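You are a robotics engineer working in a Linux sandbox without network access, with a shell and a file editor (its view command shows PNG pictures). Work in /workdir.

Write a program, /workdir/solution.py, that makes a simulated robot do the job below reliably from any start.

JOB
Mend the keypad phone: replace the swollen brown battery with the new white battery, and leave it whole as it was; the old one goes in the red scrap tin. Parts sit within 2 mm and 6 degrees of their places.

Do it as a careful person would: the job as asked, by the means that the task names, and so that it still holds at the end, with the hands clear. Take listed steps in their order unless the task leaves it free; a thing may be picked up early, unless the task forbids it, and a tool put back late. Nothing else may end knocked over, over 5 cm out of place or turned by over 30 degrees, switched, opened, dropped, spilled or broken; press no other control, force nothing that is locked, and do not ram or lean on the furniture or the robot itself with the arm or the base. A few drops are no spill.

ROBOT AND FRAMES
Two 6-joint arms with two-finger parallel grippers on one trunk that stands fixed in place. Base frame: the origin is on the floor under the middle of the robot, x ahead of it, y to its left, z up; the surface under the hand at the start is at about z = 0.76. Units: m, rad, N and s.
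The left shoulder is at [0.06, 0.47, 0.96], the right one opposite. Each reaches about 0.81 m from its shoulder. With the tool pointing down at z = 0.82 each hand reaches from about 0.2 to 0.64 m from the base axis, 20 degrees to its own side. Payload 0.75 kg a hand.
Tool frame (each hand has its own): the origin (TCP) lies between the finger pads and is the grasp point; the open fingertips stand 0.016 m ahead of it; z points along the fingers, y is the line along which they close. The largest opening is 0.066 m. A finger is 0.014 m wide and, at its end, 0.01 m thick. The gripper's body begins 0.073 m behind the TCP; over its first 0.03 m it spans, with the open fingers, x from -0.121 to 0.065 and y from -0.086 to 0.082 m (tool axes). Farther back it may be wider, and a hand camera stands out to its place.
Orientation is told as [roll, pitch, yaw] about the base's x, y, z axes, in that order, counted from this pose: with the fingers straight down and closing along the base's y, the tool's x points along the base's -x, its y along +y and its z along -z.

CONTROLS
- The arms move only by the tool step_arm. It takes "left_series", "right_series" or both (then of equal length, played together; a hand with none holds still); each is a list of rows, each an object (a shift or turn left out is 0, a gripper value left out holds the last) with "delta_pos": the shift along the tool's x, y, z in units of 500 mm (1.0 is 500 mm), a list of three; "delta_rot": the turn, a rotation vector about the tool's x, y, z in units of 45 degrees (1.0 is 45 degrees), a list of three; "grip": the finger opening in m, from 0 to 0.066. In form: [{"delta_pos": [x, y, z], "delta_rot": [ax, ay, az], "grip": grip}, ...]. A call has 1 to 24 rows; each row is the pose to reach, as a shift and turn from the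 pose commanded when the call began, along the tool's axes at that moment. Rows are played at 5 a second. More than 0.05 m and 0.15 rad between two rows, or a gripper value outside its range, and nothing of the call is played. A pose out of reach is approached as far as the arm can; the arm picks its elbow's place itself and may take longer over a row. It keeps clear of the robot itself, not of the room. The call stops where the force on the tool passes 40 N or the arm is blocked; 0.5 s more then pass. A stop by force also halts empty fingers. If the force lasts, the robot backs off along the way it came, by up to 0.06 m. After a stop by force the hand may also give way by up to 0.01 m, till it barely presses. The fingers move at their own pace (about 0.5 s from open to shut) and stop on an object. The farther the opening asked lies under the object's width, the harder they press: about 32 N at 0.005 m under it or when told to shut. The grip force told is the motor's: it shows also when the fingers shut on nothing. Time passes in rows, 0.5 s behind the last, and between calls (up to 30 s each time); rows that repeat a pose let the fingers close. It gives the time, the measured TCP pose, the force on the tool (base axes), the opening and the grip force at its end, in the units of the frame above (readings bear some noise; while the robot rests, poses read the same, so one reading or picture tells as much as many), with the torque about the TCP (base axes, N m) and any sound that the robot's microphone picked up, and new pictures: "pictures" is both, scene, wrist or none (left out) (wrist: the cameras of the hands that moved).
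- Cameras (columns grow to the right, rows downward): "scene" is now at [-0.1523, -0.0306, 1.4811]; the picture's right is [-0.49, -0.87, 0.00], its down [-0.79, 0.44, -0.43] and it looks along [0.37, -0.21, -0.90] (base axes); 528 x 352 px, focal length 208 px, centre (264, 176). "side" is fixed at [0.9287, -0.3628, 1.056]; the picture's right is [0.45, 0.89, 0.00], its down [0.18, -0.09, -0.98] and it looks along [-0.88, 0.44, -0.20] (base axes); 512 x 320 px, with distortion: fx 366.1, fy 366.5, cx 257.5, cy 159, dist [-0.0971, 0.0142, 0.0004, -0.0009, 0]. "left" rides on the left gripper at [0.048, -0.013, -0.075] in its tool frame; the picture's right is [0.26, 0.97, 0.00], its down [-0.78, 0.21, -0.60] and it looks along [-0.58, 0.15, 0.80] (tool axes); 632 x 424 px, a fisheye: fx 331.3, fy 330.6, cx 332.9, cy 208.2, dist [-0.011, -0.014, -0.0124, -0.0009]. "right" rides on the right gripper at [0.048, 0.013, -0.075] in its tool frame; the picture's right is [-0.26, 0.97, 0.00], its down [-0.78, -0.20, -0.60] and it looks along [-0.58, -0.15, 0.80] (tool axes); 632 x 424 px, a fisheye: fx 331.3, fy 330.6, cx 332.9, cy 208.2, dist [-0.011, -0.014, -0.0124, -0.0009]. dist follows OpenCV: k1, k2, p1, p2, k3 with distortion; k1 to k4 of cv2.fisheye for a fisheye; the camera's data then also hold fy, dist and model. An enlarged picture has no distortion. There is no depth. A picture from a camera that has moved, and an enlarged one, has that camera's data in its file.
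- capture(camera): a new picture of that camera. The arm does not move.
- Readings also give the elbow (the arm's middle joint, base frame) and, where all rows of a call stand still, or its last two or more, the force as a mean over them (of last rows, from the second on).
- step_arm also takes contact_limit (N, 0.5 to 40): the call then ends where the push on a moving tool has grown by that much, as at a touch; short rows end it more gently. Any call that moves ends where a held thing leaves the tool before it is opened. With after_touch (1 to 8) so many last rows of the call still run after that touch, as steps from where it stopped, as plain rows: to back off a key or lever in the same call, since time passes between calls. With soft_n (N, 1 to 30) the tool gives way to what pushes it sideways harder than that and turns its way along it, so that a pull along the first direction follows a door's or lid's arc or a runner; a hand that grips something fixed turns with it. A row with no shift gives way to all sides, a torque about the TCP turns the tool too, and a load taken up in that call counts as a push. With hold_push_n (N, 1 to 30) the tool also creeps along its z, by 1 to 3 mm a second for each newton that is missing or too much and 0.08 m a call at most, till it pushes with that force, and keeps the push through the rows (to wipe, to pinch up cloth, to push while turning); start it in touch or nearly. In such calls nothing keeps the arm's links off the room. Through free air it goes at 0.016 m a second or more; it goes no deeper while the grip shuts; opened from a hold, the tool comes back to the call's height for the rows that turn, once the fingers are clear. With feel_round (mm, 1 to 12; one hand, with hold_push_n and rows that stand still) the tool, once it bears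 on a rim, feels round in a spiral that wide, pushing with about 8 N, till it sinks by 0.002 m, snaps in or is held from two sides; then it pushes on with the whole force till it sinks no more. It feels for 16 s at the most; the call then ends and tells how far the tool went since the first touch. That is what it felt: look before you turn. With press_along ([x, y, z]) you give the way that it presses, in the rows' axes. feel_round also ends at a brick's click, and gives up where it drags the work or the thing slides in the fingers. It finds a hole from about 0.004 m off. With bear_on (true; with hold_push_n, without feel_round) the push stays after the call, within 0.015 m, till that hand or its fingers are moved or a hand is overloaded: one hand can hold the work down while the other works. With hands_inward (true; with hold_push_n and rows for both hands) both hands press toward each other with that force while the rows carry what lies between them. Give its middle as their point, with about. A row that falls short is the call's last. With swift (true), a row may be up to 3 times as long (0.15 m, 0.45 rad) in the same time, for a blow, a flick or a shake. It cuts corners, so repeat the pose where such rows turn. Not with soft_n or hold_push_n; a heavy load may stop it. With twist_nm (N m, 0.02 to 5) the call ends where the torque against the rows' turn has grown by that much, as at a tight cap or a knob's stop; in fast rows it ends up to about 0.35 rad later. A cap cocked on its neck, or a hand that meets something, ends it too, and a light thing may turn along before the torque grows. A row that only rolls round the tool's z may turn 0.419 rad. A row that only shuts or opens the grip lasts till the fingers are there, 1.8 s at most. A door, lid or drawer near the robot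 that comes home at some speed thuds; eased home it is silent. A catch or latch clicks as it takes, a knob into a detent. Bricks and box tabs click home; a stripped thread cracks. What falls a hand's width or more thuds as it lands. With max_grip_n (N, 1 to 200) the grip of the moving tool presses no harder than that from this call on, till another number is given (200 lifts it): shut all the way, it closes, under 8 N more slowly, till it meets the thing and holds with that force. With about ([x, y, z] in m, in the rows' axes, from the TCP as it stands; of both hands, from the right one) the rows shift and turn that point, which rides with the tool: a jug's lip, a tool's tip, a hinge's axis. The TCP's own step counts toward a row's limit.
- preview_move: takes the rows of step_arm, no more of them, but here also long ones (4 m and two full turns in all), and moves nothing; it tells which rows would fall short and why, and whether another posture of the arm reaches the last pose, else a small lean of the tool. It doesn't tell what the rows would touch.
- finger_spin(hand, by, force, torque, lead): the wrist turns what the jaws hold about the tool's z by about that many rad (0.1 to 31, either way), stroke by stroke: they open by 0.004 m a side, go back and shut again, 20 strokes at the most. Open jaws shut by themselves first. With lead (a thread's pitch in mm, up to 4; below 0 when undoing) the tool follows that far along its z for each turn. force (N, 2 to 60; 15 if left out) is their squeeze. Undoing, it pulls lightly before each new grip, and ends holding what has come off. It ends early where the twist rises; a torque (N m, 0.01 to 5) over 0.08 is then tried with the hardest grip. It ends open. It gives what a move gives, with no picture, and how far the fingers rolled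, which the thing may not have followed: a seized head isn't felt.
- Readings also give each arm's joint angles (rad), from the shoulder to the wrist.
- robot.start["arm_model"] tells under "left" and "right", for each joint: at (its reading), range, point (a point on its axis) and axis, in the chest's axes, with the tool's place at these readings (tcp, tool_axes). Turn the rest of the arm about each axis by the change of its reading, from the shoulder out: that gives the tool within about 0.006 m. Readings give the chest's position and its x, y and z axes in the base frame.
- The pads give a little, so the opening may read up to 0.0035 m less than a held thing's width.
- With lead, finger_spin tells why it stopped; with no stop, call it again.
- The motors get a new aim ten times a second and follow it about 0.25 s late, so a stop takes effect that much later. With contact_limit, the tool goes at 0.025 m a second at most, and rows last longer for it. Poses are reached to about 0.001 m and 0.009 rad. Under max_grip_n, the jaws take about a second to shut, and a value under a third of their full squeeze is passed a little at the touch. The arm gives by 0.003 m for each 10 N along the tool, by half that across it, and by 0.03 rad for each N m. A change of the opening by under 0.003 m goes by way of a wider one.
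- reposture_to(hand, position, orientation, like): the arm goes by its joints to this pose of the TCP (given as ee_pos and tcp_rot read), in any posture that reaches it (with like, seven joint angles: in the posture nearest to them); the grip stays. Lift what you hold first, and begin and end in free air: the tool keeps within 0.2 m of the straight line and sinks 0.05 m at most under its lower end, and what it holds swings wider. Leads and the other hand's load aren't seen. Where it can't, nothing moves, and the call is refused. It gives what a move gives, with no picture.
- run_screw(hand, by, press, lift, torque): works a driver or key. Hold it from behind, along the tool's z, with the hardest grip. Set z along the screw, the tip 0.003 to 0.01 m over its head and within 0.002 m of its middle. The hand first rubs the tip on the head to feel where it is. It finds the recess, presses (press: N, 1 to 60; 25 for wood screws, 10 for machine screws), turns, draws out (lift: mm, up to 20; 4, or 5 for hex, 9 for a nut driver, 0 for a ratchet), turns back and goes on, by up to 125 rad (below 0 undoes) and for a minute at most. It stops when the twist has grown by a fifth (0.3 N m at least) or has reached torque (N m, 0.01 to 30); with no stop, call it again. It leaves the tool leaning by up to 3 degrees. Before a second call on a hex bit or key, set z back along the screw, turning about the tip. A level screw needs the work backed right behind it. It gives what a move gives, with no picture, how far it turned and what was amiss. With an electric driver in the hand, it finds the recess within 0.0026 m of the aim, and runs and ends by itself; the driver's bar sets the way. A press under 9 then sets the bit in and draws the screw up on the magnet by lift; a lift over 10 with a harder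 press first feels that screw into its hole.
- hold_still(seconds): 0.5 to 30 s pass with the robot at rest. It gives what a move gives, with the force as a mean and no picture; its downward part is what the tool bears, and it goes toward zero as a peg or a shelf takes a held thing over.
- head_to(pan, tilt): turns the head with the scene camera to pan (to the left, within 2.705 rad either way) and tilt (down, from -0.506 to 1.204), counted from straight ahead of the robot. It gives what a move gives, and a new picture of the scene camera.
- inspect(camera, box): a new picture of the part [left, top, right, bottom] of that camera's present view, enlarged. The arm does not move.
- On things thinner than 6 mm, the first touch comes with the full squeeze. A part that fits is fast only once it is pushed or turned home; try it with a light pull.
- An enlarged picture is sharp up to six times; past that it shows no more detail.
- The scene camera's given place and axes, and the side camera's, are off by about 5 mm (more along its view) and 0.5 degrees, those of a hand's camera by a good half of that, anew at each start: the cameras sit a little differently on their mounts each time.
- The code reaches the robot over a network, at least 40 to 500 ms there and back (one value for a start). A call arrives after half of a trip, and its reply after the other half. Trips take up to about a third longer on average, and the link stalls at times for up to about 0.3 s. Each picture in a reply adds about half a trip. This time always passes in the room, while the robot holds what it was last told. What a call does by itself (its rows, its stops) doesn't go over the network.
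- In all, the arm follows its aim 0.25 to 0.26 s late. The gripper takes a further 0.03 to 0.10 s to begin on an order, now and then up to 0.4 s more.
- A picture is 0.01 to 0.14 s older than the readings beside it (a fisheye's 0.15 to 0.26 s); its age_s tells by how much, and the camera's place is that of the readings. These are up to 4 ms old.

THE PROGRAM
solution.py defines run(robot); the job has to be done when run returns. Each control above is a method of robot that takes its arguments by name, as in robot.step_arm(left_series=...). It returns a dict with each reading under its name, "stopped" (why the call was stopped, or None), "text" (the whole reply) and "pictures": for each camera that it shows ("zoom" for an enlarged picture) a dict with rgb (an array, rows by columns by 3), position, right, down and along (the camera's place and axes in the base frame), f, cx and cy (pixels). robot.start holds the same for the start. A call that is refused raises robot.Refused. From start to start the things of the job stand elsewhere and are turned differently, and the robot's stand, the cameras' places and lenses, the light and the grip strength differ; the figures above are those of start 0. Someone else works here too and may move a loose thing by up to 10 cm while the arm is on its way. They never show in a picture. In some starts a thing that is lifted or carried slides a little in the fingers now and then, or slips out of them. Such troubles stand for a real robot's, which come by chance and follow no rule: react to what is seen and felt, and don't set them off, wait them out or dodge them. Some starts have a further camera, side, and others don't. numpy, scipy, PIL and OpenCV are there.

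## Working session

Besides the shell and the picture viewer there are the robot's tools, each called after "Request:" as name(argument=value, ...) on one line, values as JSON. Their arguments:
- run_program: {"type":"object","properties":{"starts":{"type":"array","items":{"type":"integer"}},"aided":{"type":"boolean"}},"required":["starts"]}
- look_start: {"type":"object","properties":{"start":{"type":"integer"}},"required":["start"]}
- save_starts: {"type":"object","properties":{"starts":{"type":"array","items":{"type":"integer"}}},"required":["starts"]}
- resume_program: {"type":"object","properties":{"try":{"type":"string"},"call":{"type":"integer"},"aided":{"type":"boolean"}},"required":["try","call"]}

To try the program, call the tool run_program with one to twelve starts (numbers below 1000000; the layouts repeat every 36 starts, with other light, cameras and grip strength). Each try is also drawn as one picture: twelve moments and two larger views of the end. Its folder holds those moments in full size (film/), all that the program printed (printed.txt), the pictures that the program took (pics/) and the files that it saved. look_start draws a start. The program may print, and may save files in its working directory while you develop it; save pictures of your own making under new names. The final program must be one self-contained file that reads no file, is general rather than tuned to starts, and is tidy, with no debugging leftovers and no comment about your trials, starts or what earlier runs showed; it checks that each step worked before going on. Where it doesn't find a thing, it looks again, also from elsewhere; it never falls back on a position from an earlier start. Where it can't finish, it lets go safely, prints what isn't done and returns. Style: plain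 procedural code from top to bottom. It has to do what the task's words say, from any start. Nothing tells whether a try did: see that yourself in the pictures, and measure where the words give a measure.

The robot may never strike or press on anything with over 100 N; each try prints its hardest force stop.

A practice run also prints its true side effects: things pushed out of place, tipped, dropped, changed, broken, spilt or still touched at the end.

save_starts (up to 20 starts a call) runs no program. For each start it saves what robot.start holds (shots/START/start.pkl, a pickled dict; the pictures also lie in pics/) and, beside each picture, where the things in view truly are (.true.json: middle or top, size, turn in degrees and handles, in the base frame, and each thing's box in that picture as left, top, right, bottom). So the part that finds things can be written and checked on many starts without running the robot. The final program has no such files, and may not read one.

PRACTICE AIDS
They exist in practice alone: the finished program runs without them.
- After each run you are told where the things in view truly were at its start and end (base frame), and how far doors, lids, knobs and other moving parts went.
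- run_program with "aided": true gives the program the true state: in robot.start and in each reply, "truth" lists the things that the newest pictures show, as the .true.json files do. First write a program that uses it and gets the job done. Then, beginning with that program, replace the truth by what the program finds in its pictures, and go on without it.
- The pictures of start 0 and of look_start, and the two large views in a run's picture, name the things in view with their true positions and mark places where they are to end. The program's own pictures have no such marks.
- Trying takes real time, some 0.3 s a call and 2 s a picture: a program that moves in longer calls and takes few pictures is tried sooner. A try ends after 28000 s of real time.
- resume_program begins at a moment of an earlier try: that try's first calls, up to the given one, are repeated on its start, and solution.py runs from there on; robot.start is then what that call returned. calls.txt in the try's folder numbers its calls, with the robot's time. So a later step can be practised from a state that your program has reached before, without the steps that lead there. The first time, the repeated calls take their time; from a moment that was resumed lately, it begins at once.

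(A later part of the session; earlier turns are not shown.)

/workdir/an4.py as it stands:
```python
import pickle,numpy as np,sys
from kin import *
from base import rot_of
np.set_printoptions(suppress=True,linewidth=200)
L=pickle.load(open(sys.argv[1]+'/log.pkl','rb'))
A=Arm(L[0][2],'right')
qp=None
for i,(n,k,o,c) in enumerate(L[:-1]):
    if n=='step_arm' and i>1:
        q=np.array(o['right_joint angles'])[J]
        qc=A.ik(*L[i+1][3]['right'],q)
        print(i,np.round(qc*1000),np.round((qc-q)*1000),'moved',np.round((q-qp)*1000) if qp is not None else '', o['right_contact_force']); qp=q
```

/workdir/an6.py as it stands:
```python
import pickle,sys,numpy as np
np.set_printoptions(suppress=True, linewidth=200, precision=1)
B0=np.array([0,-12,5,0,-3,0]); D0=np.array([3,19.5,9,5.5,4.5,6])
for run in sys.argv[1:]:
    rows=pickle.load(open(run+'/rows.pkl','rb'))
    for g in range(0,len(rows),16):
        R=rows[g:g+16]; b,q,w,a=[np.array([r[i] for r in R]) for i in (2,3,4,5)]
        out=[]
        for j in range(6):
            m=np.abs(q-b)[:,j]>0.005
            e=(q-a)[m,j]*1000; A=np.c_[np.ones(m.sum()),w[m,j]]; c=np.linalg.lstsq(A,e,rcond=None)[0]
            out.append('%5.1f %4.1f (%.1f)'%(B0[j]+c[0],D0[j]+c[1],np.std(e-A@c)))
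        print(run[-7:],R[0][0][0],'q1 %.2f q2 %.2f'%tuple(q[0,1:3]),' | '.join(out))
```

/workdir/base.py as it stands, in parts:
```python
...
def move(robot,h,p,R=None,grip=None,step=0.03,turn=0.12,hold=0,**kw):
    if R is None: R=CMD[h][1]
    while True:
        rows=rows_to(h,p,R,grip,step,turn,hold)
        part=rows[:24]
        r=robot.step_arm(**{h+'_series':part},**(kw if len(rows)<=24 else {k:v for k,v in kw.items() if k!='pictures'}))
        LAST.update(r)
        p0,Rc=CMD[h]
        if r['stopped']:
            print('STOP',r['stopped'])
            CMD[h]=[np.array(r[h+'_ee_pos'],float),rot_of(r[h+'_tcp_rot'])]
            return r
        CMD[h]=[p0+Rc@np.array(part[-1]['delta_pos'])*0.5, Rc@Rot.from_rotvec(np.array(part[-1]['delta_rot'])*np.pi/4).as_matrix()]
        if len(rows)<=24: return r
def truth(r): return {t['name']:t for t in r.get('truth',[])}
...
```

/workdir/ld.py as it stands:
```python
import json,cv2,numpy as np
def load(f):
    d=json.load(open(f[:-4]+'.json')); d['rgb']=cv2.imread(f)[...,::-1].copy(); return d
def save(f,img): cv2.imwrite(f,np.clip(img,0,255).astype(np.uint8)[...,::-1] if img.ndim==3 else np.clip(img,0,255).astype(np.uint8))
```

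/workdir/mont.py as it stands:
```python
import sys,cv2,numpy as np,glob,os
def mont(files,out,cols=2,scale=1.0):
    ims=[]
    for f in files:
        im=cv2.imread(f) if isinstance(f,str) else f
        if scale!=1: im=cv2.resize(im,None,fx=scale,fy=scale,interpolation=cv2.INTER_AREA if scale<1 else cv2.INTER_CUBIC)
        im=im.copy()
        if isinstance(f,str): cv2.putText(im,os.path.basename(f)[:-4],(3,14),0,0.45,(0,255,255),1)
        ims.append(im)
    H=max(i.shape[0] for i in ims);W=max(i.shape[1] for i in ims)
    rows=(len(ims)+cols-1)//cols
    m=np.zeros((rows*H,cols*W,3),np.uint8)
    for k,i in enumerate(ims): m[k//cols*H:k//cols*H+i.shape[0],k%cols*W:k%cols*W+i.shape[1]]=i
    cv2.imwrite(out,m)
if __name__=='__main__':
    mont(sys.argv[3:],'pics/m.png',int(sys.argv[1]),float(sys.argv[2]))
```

View /workdir/pics/m.png

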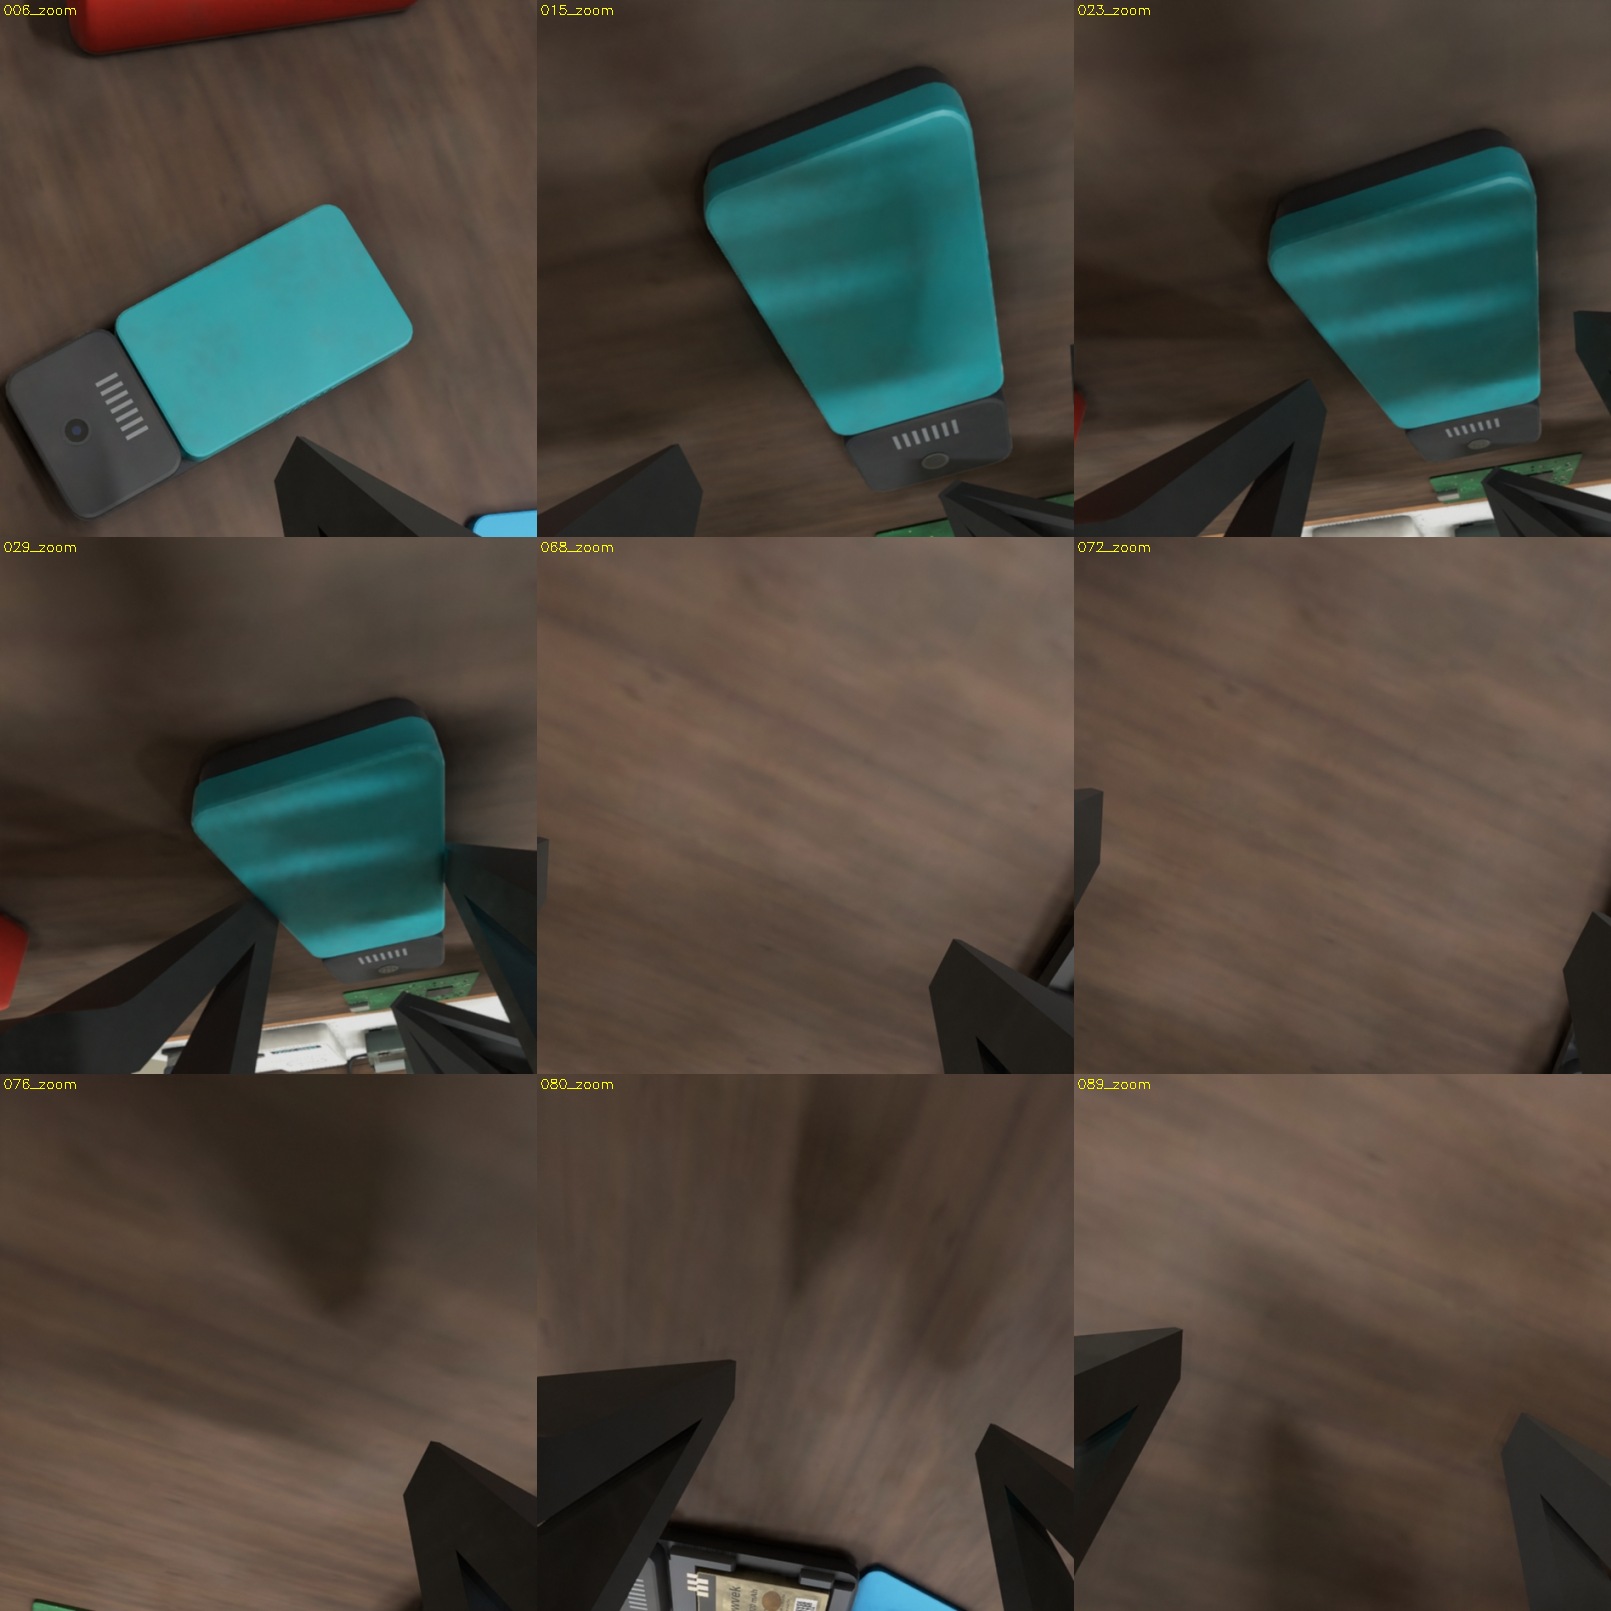

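```bash
cd /workdir && mkdir -p old && mv e[0-9].py e1[0-7].py an4.py an5.py an6.py cal?.py base.py kin.py old/ 2>/dev/null; cat > a_arm.py <<'E'
import numpy as np
import cv2

TABLE = 0.76
DOWN = np.diag([-1.0, 1.0, -1.0])
HANDS = {}

# The arm: its turning joints, the link behind each, and how soft and sticky they are.
TURNING = [0, 1, 3, 4, 5, 6]
LINKS = np.array([[0, 0, 0], [0.0596, 0, 0.3], [0, 0, 0.3], [0, 0, 0], [0, 0, 0], [0, 0, 0.1997]])
STIFFNESS = np.array([160.0, 200.0, 300.0, 100.0, 100.0, 16.0])
DEAD_BAND = np.array([0.0028, 0.0195, 0.007, 0.004, 0.004, 0.0042])
LEAST_TURN = np.array([0.0006, 0.001, 0.0012, 0.002, 0.002, 0.004])
SAG = np.array([0, -0.012, 0.005, 0, -0.003, 0])
TIP = np.array([0.0035, 0, 0.016])
WIDE = 0.066


# ---------------------------------------------------------------- frames

def turn(v):
    return cv2.Rodrigues(np.asarray(v, float))[0]


def turn_of(R):
    v = np.array([R[2, 1] - R[1, 2], R[0, 2] - R[2, 0], R[1, 0] - R[0, 1]]) / 2
    s, c = np.linalg.norm(v), (np.trace(R) - 1) / 2
    return v * np.arctan2(s, c) / s if s > 1e-7 else cv2.Rodrigues(R)[0].ravel()


def frame(p=(0, 0, 0), R=np.eye(3)):
    T = np.eye(4)
    T[:3, :3], T[:3, 3] = R, p
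    return T


def level(p, yaw):
    return frame(p, turn([0, 0, yaw]))


def heading(T):
    return np.arctan2(T[1, 0], T[0, 0])


def raised(T, height):
    return frame([0, 0, height]) @ T


def inv(T):
    return frame(-T[:3, :3].T @ T[:3, 3], T[:3, :3].T)


def apply(T, P):
    return np.asarray(P) @ T[:3, :3].T + T[:3, 3]


def gap(A, B):
    return np.r_[B[:3, 3] - A[:3, 3], turn_of(B[:3, :3] @ A[:3, :3].T)]


def near(A, B, distance, angle):
    e = gap(A, B)
    return np.linalg.norm(e[:3]) < distance and np.linalg.norm(e[3:]) < angle


def between(A, B, u):
    e = gap(A, B) * u
    return frame(A[:3, 3] + e[:3], turn(e[3:]) @ A[:3, :3])


def camera_pose(pic):
    u, _, v = np.linalg.svd(np.array([pic['right'], pic['down'], pic['along']]).T)
    return frame(pic['position'], u @ v)


# ---------------------------------------------------------------- the arms

def forward(hand, q):
    """The tool's pose at these joint angles, with each joint's axis and place."""
    R, p, axes, points = np.eye(3), hand['shoulder'], [], []
    for axis, angle, link in zip(hand['axes'], q, LINKS):
        axes.append(R @ axis)
        points.append(p)
        R = R @ turn(axis * angle)
        p = p + R @ link
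    return frame(p, R), np.array(axes), np.array(points)


def joints_for(hand, T):
    upper, fore, kink = np.linalg.norm(LINKS[1]), LINKS[2, 2], np.arctan2(LINKS[1, 0], LINKS[1, 2])
    w = apply(T, -LINKS[5]) - hand['shoulder']
    bend = np.arccos(np.clip((w @ w - upper ** 2 - fore ** 2) / (2 * upper * fore), -1, 1))
    swing = np.arctan2(w[1], w[0])
    dip = np.arctan2(np.hypot(w[0], w[1]), w[2]) - np.arctan2(fore * np.sin(bend), upper + fore * np.cos(bend))
    M = turn([0, -dip - bend, 0]) @ turn([0, 0, -swing]) @ T[:3, :3]
    s = hand['axes'][0, 2]
    return np.array([s * swing, dip - kink, bend + kink, s * np.arctan2(M[1, 2], M[0, 2]),
                     np.arccos(np.clip(M[2, 2], -1, 1)), s * np.arctan2(M[2, 1], -M[2, 0])])


def note(reply):
    for name, hand in HANDS.items():
        hand['q'] = np.array(reply[name + '_joint angles'])[TURNING]
        hand['pose'] = forward(hand, hand['q'])[0]
        hand['opening'] = reply[name + '_opening']
    return reply


def set_up(robot):
    for name, side in (('left', 1), ('right', -1)):
        HANDS[name] = dict(name=name, side=side, bias=SAG, limits=np.array(robot.start['arm_model'][name]['range'])[TURNING],
                           shoulder=np.array(robot.start['chest position']) + [0.06, 0.47 * side, 0],
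                           axes=np.array([[0, 0, -side], [0, 1, 0], [0, 1, 0], [0, 0, -side], [0, 1, 0], [0, 0, -side]], float))
    note(robot.start)
    for name, hand in HANDS.items():
        hand['aim'] = hand['pose']
        hand['eye'] = inv(hand['pose']) @ camera_pose(robot.start['pictures'][name])


def play(robot, hand, aims, grip=None, **options):
    """Sends the poses as rows, with more between them where they lie far apart."""
    path = [hand['aim']]
    for T in aims:
        start = path[-1]
        e = gap(start, T)
        n = int(max(np.linalg.norm(e[:3]) / 0.045, np.linalg.norm(e[3:]) / 0.14)) + 1
        path += [between(start, T, (k + 1) / n) for k in range(n)]
    for first in range(1, len(path), 24):
        rows = []
        for T in path[first:first + 24]:
            d = inv(hand['aim']) @ T
            rows.append({'delta_pos': (d[:3, 3] / 0.5).tolist(), 'delta_rot': (turn_of(d[:3, :3]) / (np.pi / 4)).tolist()})
            if grip is not None:
                rows[-1]['grip'] = float(grip)
        reply = note(robot.step_arm(**{hand['name'] + '_series': rows}, **options))
        hand['aim'] = hand['pose'] if reply['stopped'] else T
        if reply['stopped']:
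            break
    return reply


def move(robot, hand, goal, step=0.025, grip=None, learn=True, **options):
    """A straight move. Each joint is aimed beyond its goal by the lag of its friction, then eased."""
    start, first, last = hand['pose'], hand['q'], joints_for(hand, goal)
    n = int(max(np.linalg.norm(gap(start, goal)[:3]) / step, np.abs(last - first).max() / min(0.12, step * 8))) + 1
    aims, q = [], first
    for u in np.arange(1, n + 1) / n:
        T = forward(hand, first + u * (last - first))[0]
        T[:3, 3] = start[:3, 3] + u * (goal[:3, 3] - start[:3, 3])
        q, before = joints_for(hand, T), q
        way = np.sign(q - before) * (np.abs(q - before) * n > LEAST_TURN)
        aims.append(forward(hand, q + hand['bias'] + DEAD_BAND * way)[0])
    reply = play(robot, hand, aims + [aims[-1]] * 2 + [forward(hand, last + hand['bias'])[0]], grip, **options)
    if learn and not reply['stopped']:
        sure = np.abs(last - first) > 2 * LEAST_TURN
        hand['bias'] = hand['bias'] + 0.4 * sure * np.clip(last - hand['q'], -0.02, 0.02)
    return reply


def settle(robot, hand, goal, within=0.0008, tries=4, step=0.01, **options):
    for _ in range(tries):
        move(robot, hand, goal, step, **options)
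        if near(hand['pose'] @ frame(TIP), goal @ frame(TIP), within, 14 * within):
            return True
    return False


def set_grip(robot, hand, opening, **options):
    return play(robot, hand, [hand['aim']] * 3, opening, **options)


def press(robot, hand, pose, force, rows=4):
    """Leans the aim so far beyond the pose that the fingertips press with this force."""
    q = joints_for(hand, pose)
    _, axes, points = forward(hand, q)
    give = np.cross(axes, apply(pose, TIP) - points) @ force / STIFFNESS
    aim = forward(hand, q + hand['bias'] + give + np.clip(give, -DEAD_BAND, DEAD_BAND))[0]
    return play(robot, hand, [between(hand['aim'], aim, (k + 1) / rows) for k in range(rows)])
E
cat > a_see.py <<'E'


# ---------------------------------------------------------------- pictures

def pixels(pic, P):
    x, y, z = P[..., 0], P[..., 1], P[..., 2]
    if pic.get('model') == 'fisheye':
        r = np.hypot(x, y) + 1e-12
        t = np.arctan2(r, z)
        g = t * np.polyval([*pic['dist'][::-1], 1], t * t) / r
    else:
        g = 1 / np.maximum(z, 1e-4)
    return np.stack([pic['cx'] + pic['f'] * x * g, pic['cy'] + pic.get('fy', pic['f']) * y * g], -1)


def sample(img, uv):
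    uv = uv.astype(np.float32)
    return cv2.remap(img, uv[..., 0], uv[..., 1], cv2.INTER_LINEAR, borderMode=cv2.BORDER_REPLICATE)


def zoom(robot, camera, lens, P, margin=6):
    """An enlarged picture that holds the points P (in the camera's frame)."""
    uv = pixels(lens, P)
    size = lens['rgb'].shape[1::-1]
    lo = np.clip(uv.min(0) - margin, 0, np.subtract(size, 40))
    hi = np.clip(uv.max(0) + margin, lo + 40, size)
    return robot.inspect(camera=camera, box=[int(v) for v in (*lo, *hi)])['pictures']['zoom']


def hand_zoom(robot, hand, P, margin=6):
    return zoom(robot, hand['name'], robot.start['pictures'][hand['name']], apply(inv(hand['pose'] @ hand['eye']), P), margin)
E
cat > dev.py <<'E'

import pickle
np.set_printoptions(suppress=True, linewidth=200, precision=2)
LOG=[]
class Rec:
    def __init__(s,robot): s.r=robot; s.start=robot.start; s.Refused=robot.Refused; LOG.append(('start',{},robot.start,{})); s.truth={t['name']:t for t in robot.start.get('truth',[])}
    def __getattr__(s,n):
        f=getattr(s.r,n)
        def g(**k):
            c={h:dict(v) for h,v in HANDS.items()}
            o=f(**k); LOG.append((n,k,o,c))
            s.truth.update({t['name']:t for t in o.get('truth',[])})
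            x=extra(o)
            if x and n not in('inspect','capture'): print('   call',len(LOG)-1,n,x[:250])
            return o
        return g
def dump(): pickle.dump(LOG,open('log.pkl','wb'))
KEEP=('clock','left_','right_','chest','head pan','left joints allow','right joints allow')
def extra(r): return ' | '.join(l for l in r['text'].split('\n') if not l.startswith(KEEP))
def true_frame(robot,name,z):
    t=robot.truth[name]; return frame([*t['centre'][:2],z],turn([0,0,np.radians(t['yaw']+90)]))
def mm(T): return np.r_[T[:3,3]*1000,np.degrees(turn_of(T[:3,:3]))]
def tip_pose(T,p,pitch=0,yaw=0): return T@frame(p,turn([0,0,yaw])@turn([0,pitch,0])@DOWN)@frame(-TIP)
def tip_in(hand,T): return mm(inv(T)@hand['pose']@frame(TIP,DOWN))
def tr(robot,*names):
    for n in names:
        t=robot.truth.get(n)
        if t: print('      truth',n,t['centre'],t['yaw'],t['tilt'],t.get('foot_top_z'),t['size'])
def leaned(T,p,az,lean,yaw): return T@frame(p,turn(lean*np.array([-np.sin(az),np.cos(az),0]))@turn([0,0,yaw])@DOWN)@frame(-TIP)
E
cat > e20.py <<'E'
def run(robot):
    robot=Rec(robot); set_up(robot)
    for h in HANDS.values():
        print(h['name'],mm(inv(h['pose'])@frame(robot.start[h['name']+'_ee_pos'])) [:3], np.abs(joints_for(h,h['pose'])-h['q']).max())
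        move(robot,h,frame([0.30,0.36*h['side'],0.98],DOWN))
        print(gap(h['pose'],frame([0.30,0.36*h['side'],0.98],DOWN))*1000)
    lens=robot.head_to(pan=0,tilt=0.95)['pictures']['scene']
    P=np.array([[x,y,0.76] for x in (0.2,0.64) for y in (-0.3,0.3)])
    zoom(robot,'scene',lens,apply(inv(camera_pose(lens)),P),0)
    for h in HANDS.values():
        hand_zoom(robot,h,apply(h['pose'],[[0.01,-0.04,0.016],[0.01,0.04,0.016],[-0.007,-0.04,0],[-0.007,0.04,0]]),20)
    dump()
E
cat a_arm.py a_see.py dev.py e20.py > solution.py
```

```text
(no output)
```

Request:
run_program(starts=[0,1,3], aided=true)

```text
start 0: the program ran to its end; ended at 11 s after 6 calls; force stops 0; side effects: none; picture: runs/021_start0/film.png
truly, at the start (base frame, m): black keypad phone middle [0.432, -0.051, 0.768], turned -119.0 degrees; new white battery middle [0.302, -0.066, 0.763], turned 111.0 degrees; teal battery cover middle [0.415, -0.042, 0.772], turned -119.0 degrees; tin top [0.342, -0.183, 0.764], turned -106.0 degrees; red scrap tin middle [0.342, -0.183, 0.774], turned -106.0 degrees; battery rest middle [0.295, 0.046, 0.766], turned -96.0 degrees; power bank button middle [0.614, -0.145, 0.779], slid to -0.0 (shut 0.0, open 0.002); charging board middle [0.55, -0.01, 0.763], turned -86.0 degrees; cordless soldering iron middle [0.692, -0.215, 0.786], turned 0.0 degrees; red opened phone middle [0.535, 0.32, 0.764], turned -90.0 degrees; soldering iron rest middle [0.674, -0.215, 0.774], turned 0.0 degrees; wireless power bank middle [0.695, -0.12, 0.769], turned -90.0 degrees; charger power button middle [0.677, -0.032, 0.785], slid to -0.0 (shut 0.0, open 0.002); hot plate dial middle [0.685, 0.172, 0.788], turned to -50.0 degrees (shut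 -50.0, open 50.0)
truly, at the end (base frame, m): black keypad phone middle [0.432, -0.051, 0.768], turned -119.0 degrees; new white battery middle [0.302, -0.066, 0.763], turned 111.0 degrees; teal battery cover middle [0.415, -0.042, 0.772], turned -119.0 degrees; tin top [0.342, -0.183, 0.764], turned -106.0 degrees; red scrap tin middle [0.342, -0.183, 0.774], turned -106.0 degrees; red opened phone middle [0.535, 0.32, 0.764], turned -90.0 degrees; battery rest middle [0.295, 0.046, 0.766], turned -96.0 degrees; power bank button middle [0.614, -0.145, 0.779], slid to -0.0 (shut 0.0, open 0.002); cordless soldering iron middle [0.692, -0.215, 0.786], turned 0.0 degrees; hot plate power button middle [0.693, 0.298, 0.791], slid to -0.0 (shut 0.0, open 0.002); gold back cover middle [0.68, 0.405, 0.763], turned -4.0 degrees
truly, parts that move: power bank button slides from 0 (shut) to 2 (open) mm: -0 at the start, -0 to -0 on the way, -0 at the end; charger power button slides from 0 (shut) to 2 (open) mm: -0 at the start, -0 to -0 on the way, -0 at the end; hot plate dial turns from -50 (shut) to 50 (open) degrees: -50 at the start, -50 to -50 on the way, -50 at the end; hot plate power button slides from 0 (shut) to 2 (open) mm: -0 at the start, -0 to -0 on the way, -0 at the end; soldering iron power button slides from 0 (shut) to 2 (open) mm: -0 at the start, -0 to -0 on the way, -0 at the end
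left [ 1.25 -0.69 -0.93] 1.1102230246251565e-15
[ 2.84  0.25 -5.68 20.25 16.73  2.73]
right [ 0.88 -0.1  -1.04] 8.881784197001252e-16
[ 1.99  1.01 -2.48 -9.96 10.42 -3.6 ]

start 1: the program ran to its end; ended at 10 s after 6 calls; force stops 0; side effects: none; picture: runs/021_start1/film.png
truly, at the start (base frame, m): black keypad phone middle [0.436, 0.109, 0.768], turned -104.0 degrees; new white battery middle [0.313, -0.134, 0.763], turned 70.0 degrees; teal battery cover middle [0.418, 0.114, 0.772], turned -104.0 degrees; tin top [0.468, -0.162, 0.764], turned -121.0 degrees; red opened phone middle [0.585, 0.27, 0.764], turned -90.0 degrees; red scrap tin middle [0.468, -0.162, 0.774], turned -121.0 degrees; battery rest middle [0.484, -0.001, 0.766], turned -107.0 degrees; charging board middle [0.6, -0.06, 0.763], turned -86.0 degrees
truly, at the end (base frame, m): black keypad phone middle [0.436, 0.109, 0.768], turned -104.0 degrees; new white battery middle [0.313, -0.134, 0.763], turned 70.0 degrees; teal battery cover middle [0.418, 0.114, 0.772], turned -104.0 degrees; tin top [0.468, -0.162, 0.764], turned -121.0 degrees; red scrap tin middle [0.468, -0.162, 0.774], turned -121.0 degrees; red opened phone middle [0.585, 0.27, 0.764], turned -90.0 degrees; soldering iron power button middle [0.675, -0.265, 0.796], slid to -0.0 (shut 0.0, open 0.002); power bank button middle [0.664, -0.195, 0.779], slid to -0.0 (shut 0.0, open 0.002)
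truly, parts that move: power bank button slides from 0 (shut) to 2 (open) mm: -0 at the start, -0 to -0 on the way, -0 at the end; soldering iron power button slides from 0 (shut) to 2 (open) mm: -0 at the start, -0 to -0 on the way, -0 at the end
left [-0.2   0.58  0.19] 2.220446049250313e-16
[-0.13 -0.5  -5.56 13.74 14.22 -1.91]
right [ 1.07 -0.13 -0.2 ] 1.1102230246251565e-16
[  0.17   0.32  -3.04 -23.24  12.23  -0.2 ]

start 3: the program ran to its end; ended at 8 s after 6 calls; force stops 0; side effects: none; picture: runs/021_start3/film.png
truly, at the start (base frame, m): black keypad phone middle [0.476, -0.069, 0.768], turned -125.0 degrees; new white battery middle [0.531, 0.109, 0.765], turned -51.0 degrees; teal battery cover middle [0.461, -0.058, 0.772], turned -125.0 degrees; tin top [0.384, -0.135, 0.764], turned 55.0 degrees; red scrap tin middle [0.384, -0.135, 0.774], turned 55.0 degrees; cordless soldering iron middle [0.62, -0.43, 0.786], turned -45.0 degrees; battery rest middle [0.557, 0.046, 0.766], turned -111.0 degrees; charging board middle [0.665, -0.184, 0.763], turned -131.0 degrees; soldering iron rest middle [0.607, -0.416, 0.774], turned -45.0 degrees
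truly, at the end (base frame, m): black keypad phone middle [0.476, -0.069, 0.768], turned -125.0 degrees; new white battery middle [0.531, 0.109, 0.765], turned -51.0 degrees; teal battery cover middle [0.461, -0.058, 0.772], turned -125.0 degrees; tin top [0.384, -0.135, 0.764], turned 55.0 degrees; red scrap tin middle [0.384, -0.135, 0.774], turned 55.0 degrees; soldering iron power button middle [0.573, -0.382, 0.796], slid to -0.0 (shut 0.0, open 0.002); cordless soldering iron middle [0.62, -0.43, 0.786], turned -45.0 degrees; power bank button middle [0.614, -0.325, 0.779], slid to -0.0 (shut 0.0, open 0.002); soldering iron rest middle [0.607, -0.416, 0.774], turned -45.0 degrees; wireless power bank middle [0.689, -0.364, 0.769], turned -135.0 degrees
truly, parts that move: power bank button slides from 0 (shut) to 2 (open) mm: -0 at the start, -0 to -0 on the way, -0 at the end; soldering iron power button slides from 0 (shut) to 2 (open) mm: -0 at the start, -0 to -0 on the way, -0 at the end
left [-0.37  0.6  -0.89] 6.661338147750939e-16
[ 1.29  1.1  -3.66 17.73 11.31 -1.33]
right [ 1.01  1.25 -0.92] 1.1102230246251565e-16
[  1.08  -1.57  -3.48 -12.23  14.8    1.39]
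```

```bash
cd /workdir && ls runs/021_start0/pics && python3 mont.py 3 0.9 runs/021_start{0,1,3}/pics/004_zoom.png runs/021_start{0,1,3}/pics/005_zoom.png runs/021_start{0,1,3}/pics/006_zoom.png; cat runs/021_start0/pics/004_zoom.json
```

```text
000_left.json
000_left.png
000_right.json
000_right.png
000_scene.json
000_scene.png
000_side.json
000_side.png
004_scene.json
004_scene.png
005_zoom.json
005_zoom.png
006_zoom.json
006_zoom.png
007_zoom.json
007_zoom.png[ WARN:0@0.014] global loadsave.cpp:275 findDecoder imread_('runs/021_start0/pics/004_zoom.png'): can't open/read file: check file path/integrity
Traceback (most recent call last):
  File "/workdir/mont.py", line 16, in <module>
    mont(sys.argv[3:],'pics/m.png',int(sys.argv[1]),float(sys.argv[2]))
    ~~~~^^^^^^^^^^^^^^^^^^^^^^^^^^^^^^^^^^^^^^^^^^^^^^^^^^^^^^^^^^^^^^^
  File "/workdir/mont.py", line 6, in mont
    if scale!=1: im=cv2.resize(im,None,fx=scale,fy=scale,interpolation=cv2.INTER_AREA if scale<1 else cv2.INTER_CUBIC)
                    ~~~~~~~~~~^^^^^^^^^^^^^^^^^^^^^^^^^^^^^^^^^^^^^^^^^^^^^^^^^^^^^^^^^^^^^^^^^^^^^^^^^^^^^^^^^^^^^^^^
cv2.error: OpenCV(4.12.0) /io/opencv/modules/imgproc/src/resize.cpp:4208: error: (-215:Assertion failed) !ssize.empty() in function 'resize'

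cat: runs/021_start0/pics/004_zoom.json: No such file or directory
```

View /workdir/pics/m.png

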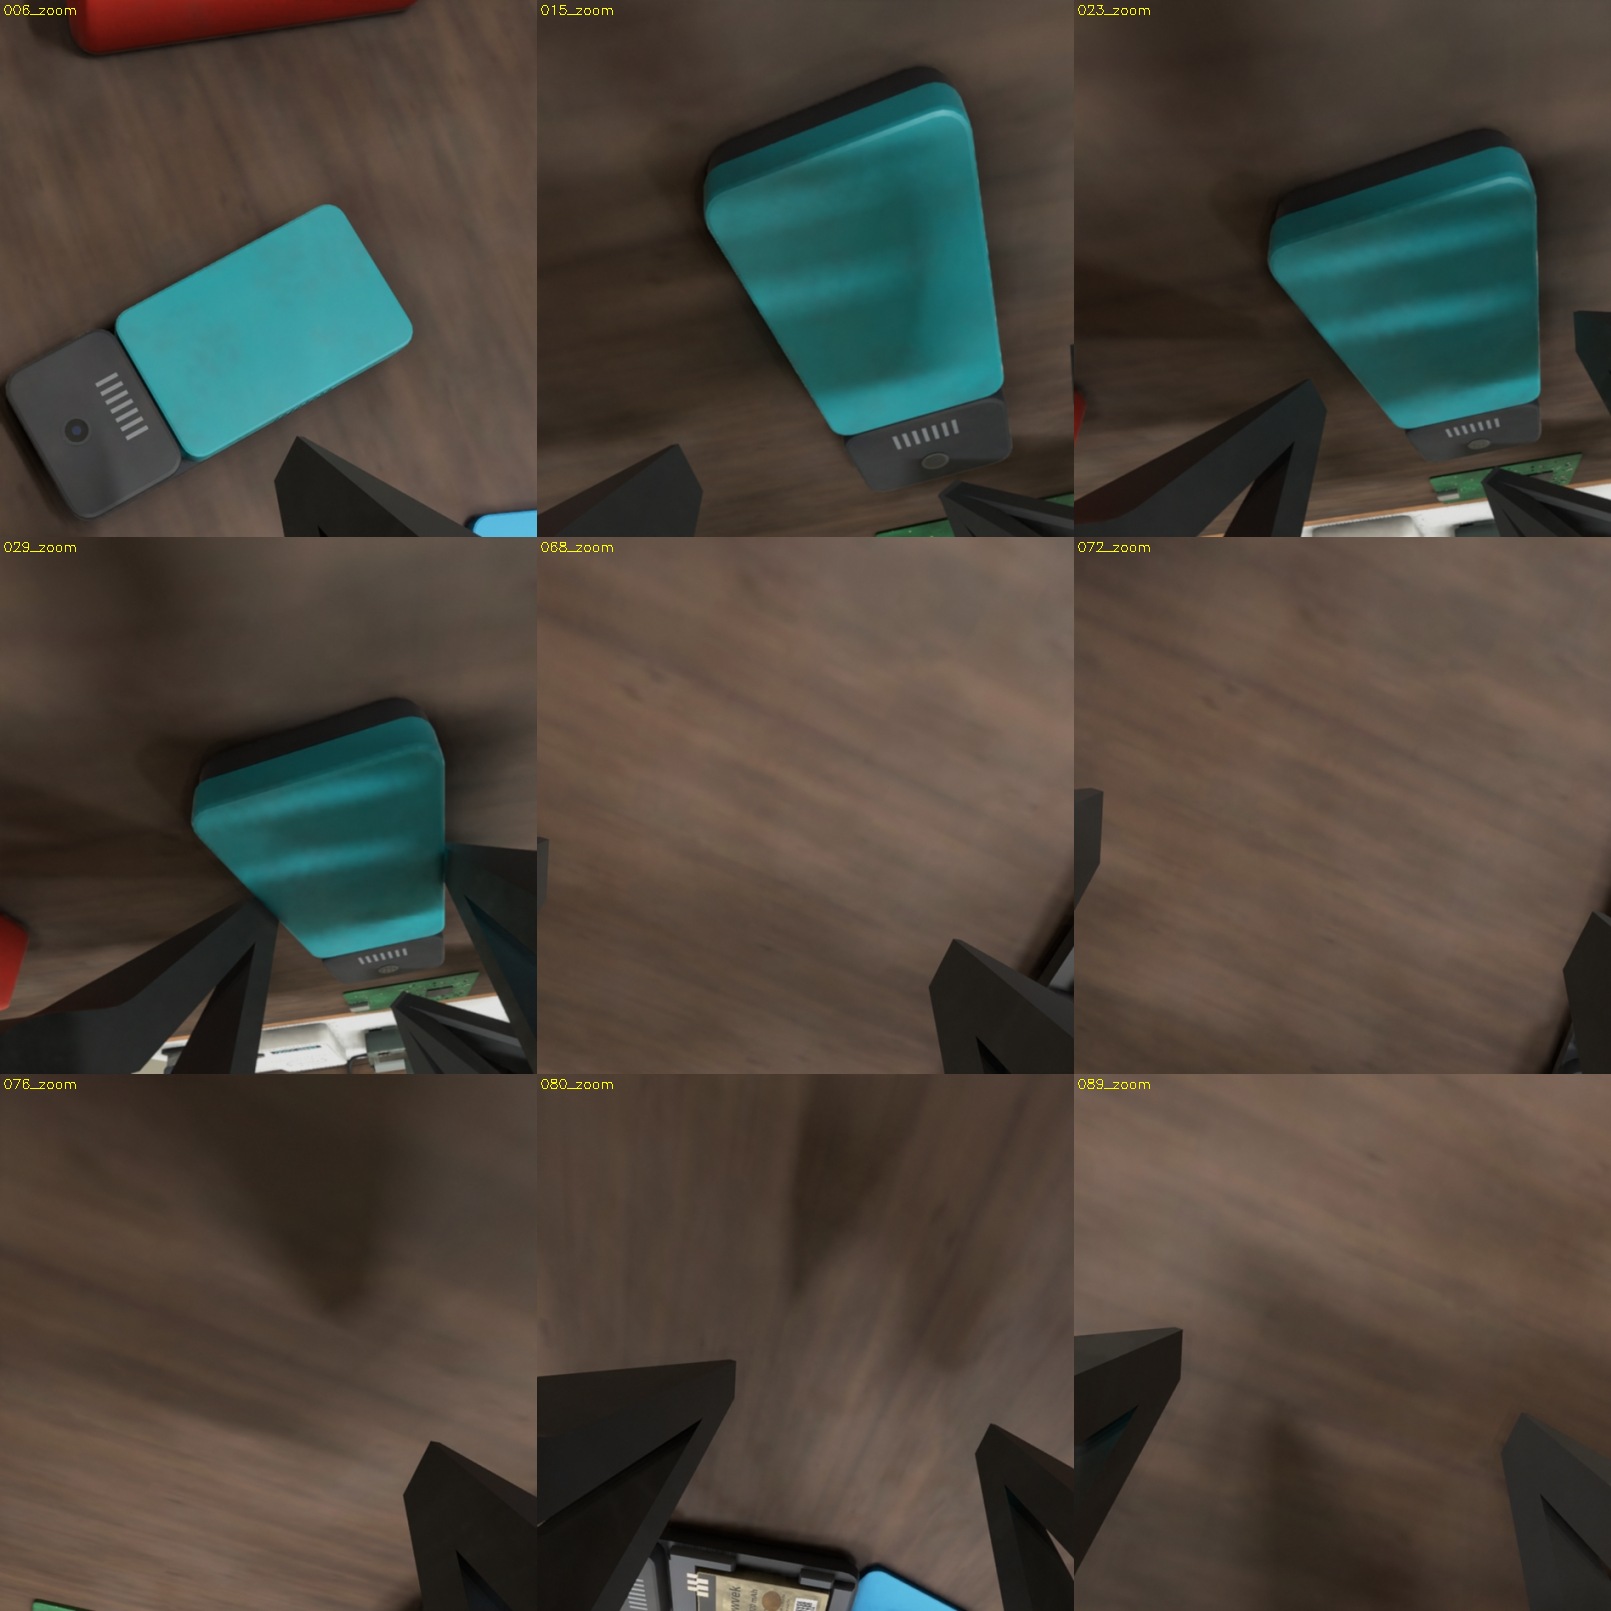

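```bash
cd /workdir && python3 mont.py 3 0.85 runs/021_start{0,1,3}/pics/005_zoom.png runs/021_start{0,1,3}/pics/006_zoom.png runs/021_start{0,1,3}/pics/007_zoom.png; cat runs/021_start0/pics/005_zoom.json
```

```text
{"position": [-0.1321, 0.0001, 1.4935], "right": [0.0015, -1.0, 0.0], "down": [-0.8126, -0.0012, -0.5829], "along": [0.5829, 0.0009, -0.8126], "f": 694.1, "cx": 264.0, "cy": 174.3, "age_s": 0.038}
```

View /workdir/pics/m.png

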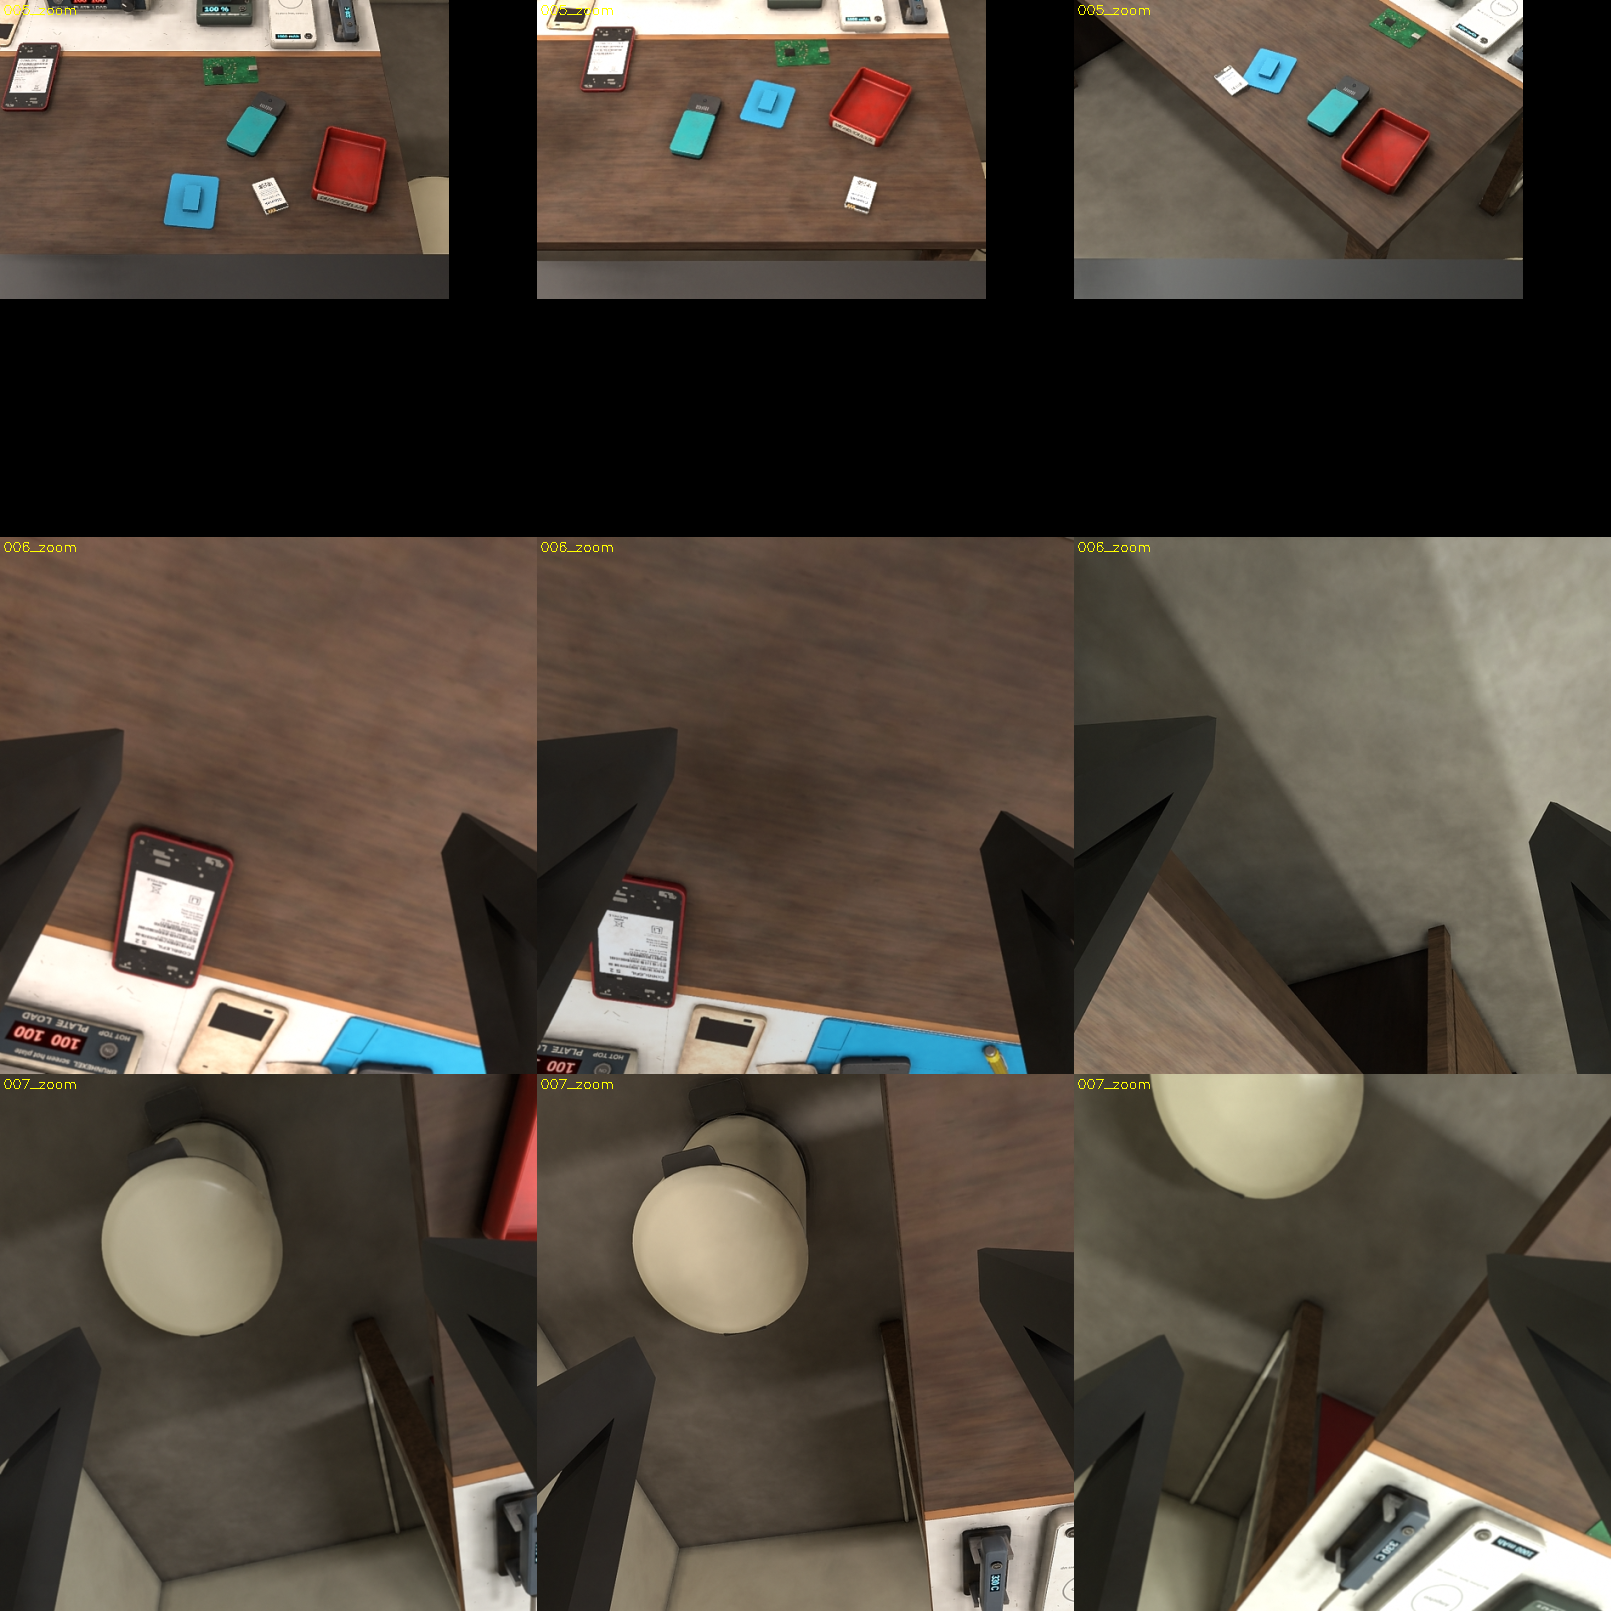

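```bash
cd /workdir && export OMP_NUM_THREADS=1 && cat > t1.py <<'E'
exec(open('a_arm.py').read()+open('a_see.py').read()+open('dev.py').read())
from ld import *
def feats(rgb):
    f=cv2.GaussianBlur(rgb.astype(np.float32),(0,0),0.8)+12
    r,g,b=f[...,0],f[...,1],f[...,2]
    return np.dstack([f.mean(2),(r-b)/(r+b),(g-r)/(g+r)])
out=[]
for s in (0,1,3):
    log=pickle.load(open(f'runs/021_start{s}/log.pkl','rb'))
    tru={t['name']:t for l in log for t in l[2].get('truth',[])}
    pic=[l[2]['pictures']['zoom'] for l in log if l[0]=='inspect'][0]
    F=feats(pic['rgb']); C=inv(camera_pose(pic))
    def at(n,p,z):
        t=tru[n]; T=level([*t['centre'][:2],z],np.radians(t['yaw']+90)); return sample(F,pixels(pic,apply(C@T,np.array([[p]]))))[0,0]
    print(s,'cover',at('teal battery cover',[0,0,0],.776),'head',at('teal battery cover',[0.06,0.014,0],.776),'bat',at('new white battery',[0,0,0],.765),'tin',at('red scrap tin',[0,0,0],.764),'rest',at('battery rest',[0,0.025,0],.763))
    X,Y=np.meshgrid(np.arange(0.7,0.15,-0.001),np.arange(0.33,-0.33,-0.001),indexing='ij')
    uv=pixels(pic,apply(C,np.stack([X,Y,0*X+0.76],-1)))
    G=sample(F,uv); print('   median',np.median(G[150:450,150:500].reshape(-1,3),0))
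    out.append(np.hstack([sample(pic['rgb'],uv),np.dstack([np.clip(-G[...,2]*1500,0,255)]*3)]))
save('pics/m.png',cv2.resize(np.vstack(out),None,fx=0.8,fy=0.8))
E
python3 t1.py
```

```text
0 cover [133.46  -0.47   0.47] head [73.07  0.05 -0.03] bat [243.95   0.04  -0.02] tin [93.13  0.59 -0.52] rest [144.3   -0.49   0.4 ]
   median [87.25  0.2  -0.12]
1 cover [164.65  -0.46   0.46] head [91.2   0.07 -0.04] bat [262.74   0.    -0.  ] tin [111.41   0.63  -0.56] rest [178.58  -0.46   0.38]
   median [104.77   0.22  -0.13]
3 cover [169.4   -0.38   0.38] head [100.57   0.01   0.  ] bat [265.87   0.    -0.  ] tin [117.21   0.52  -0.47] rest [193.28  -0.42   0.35]
   median [106.38   0.15  -0.08]
```

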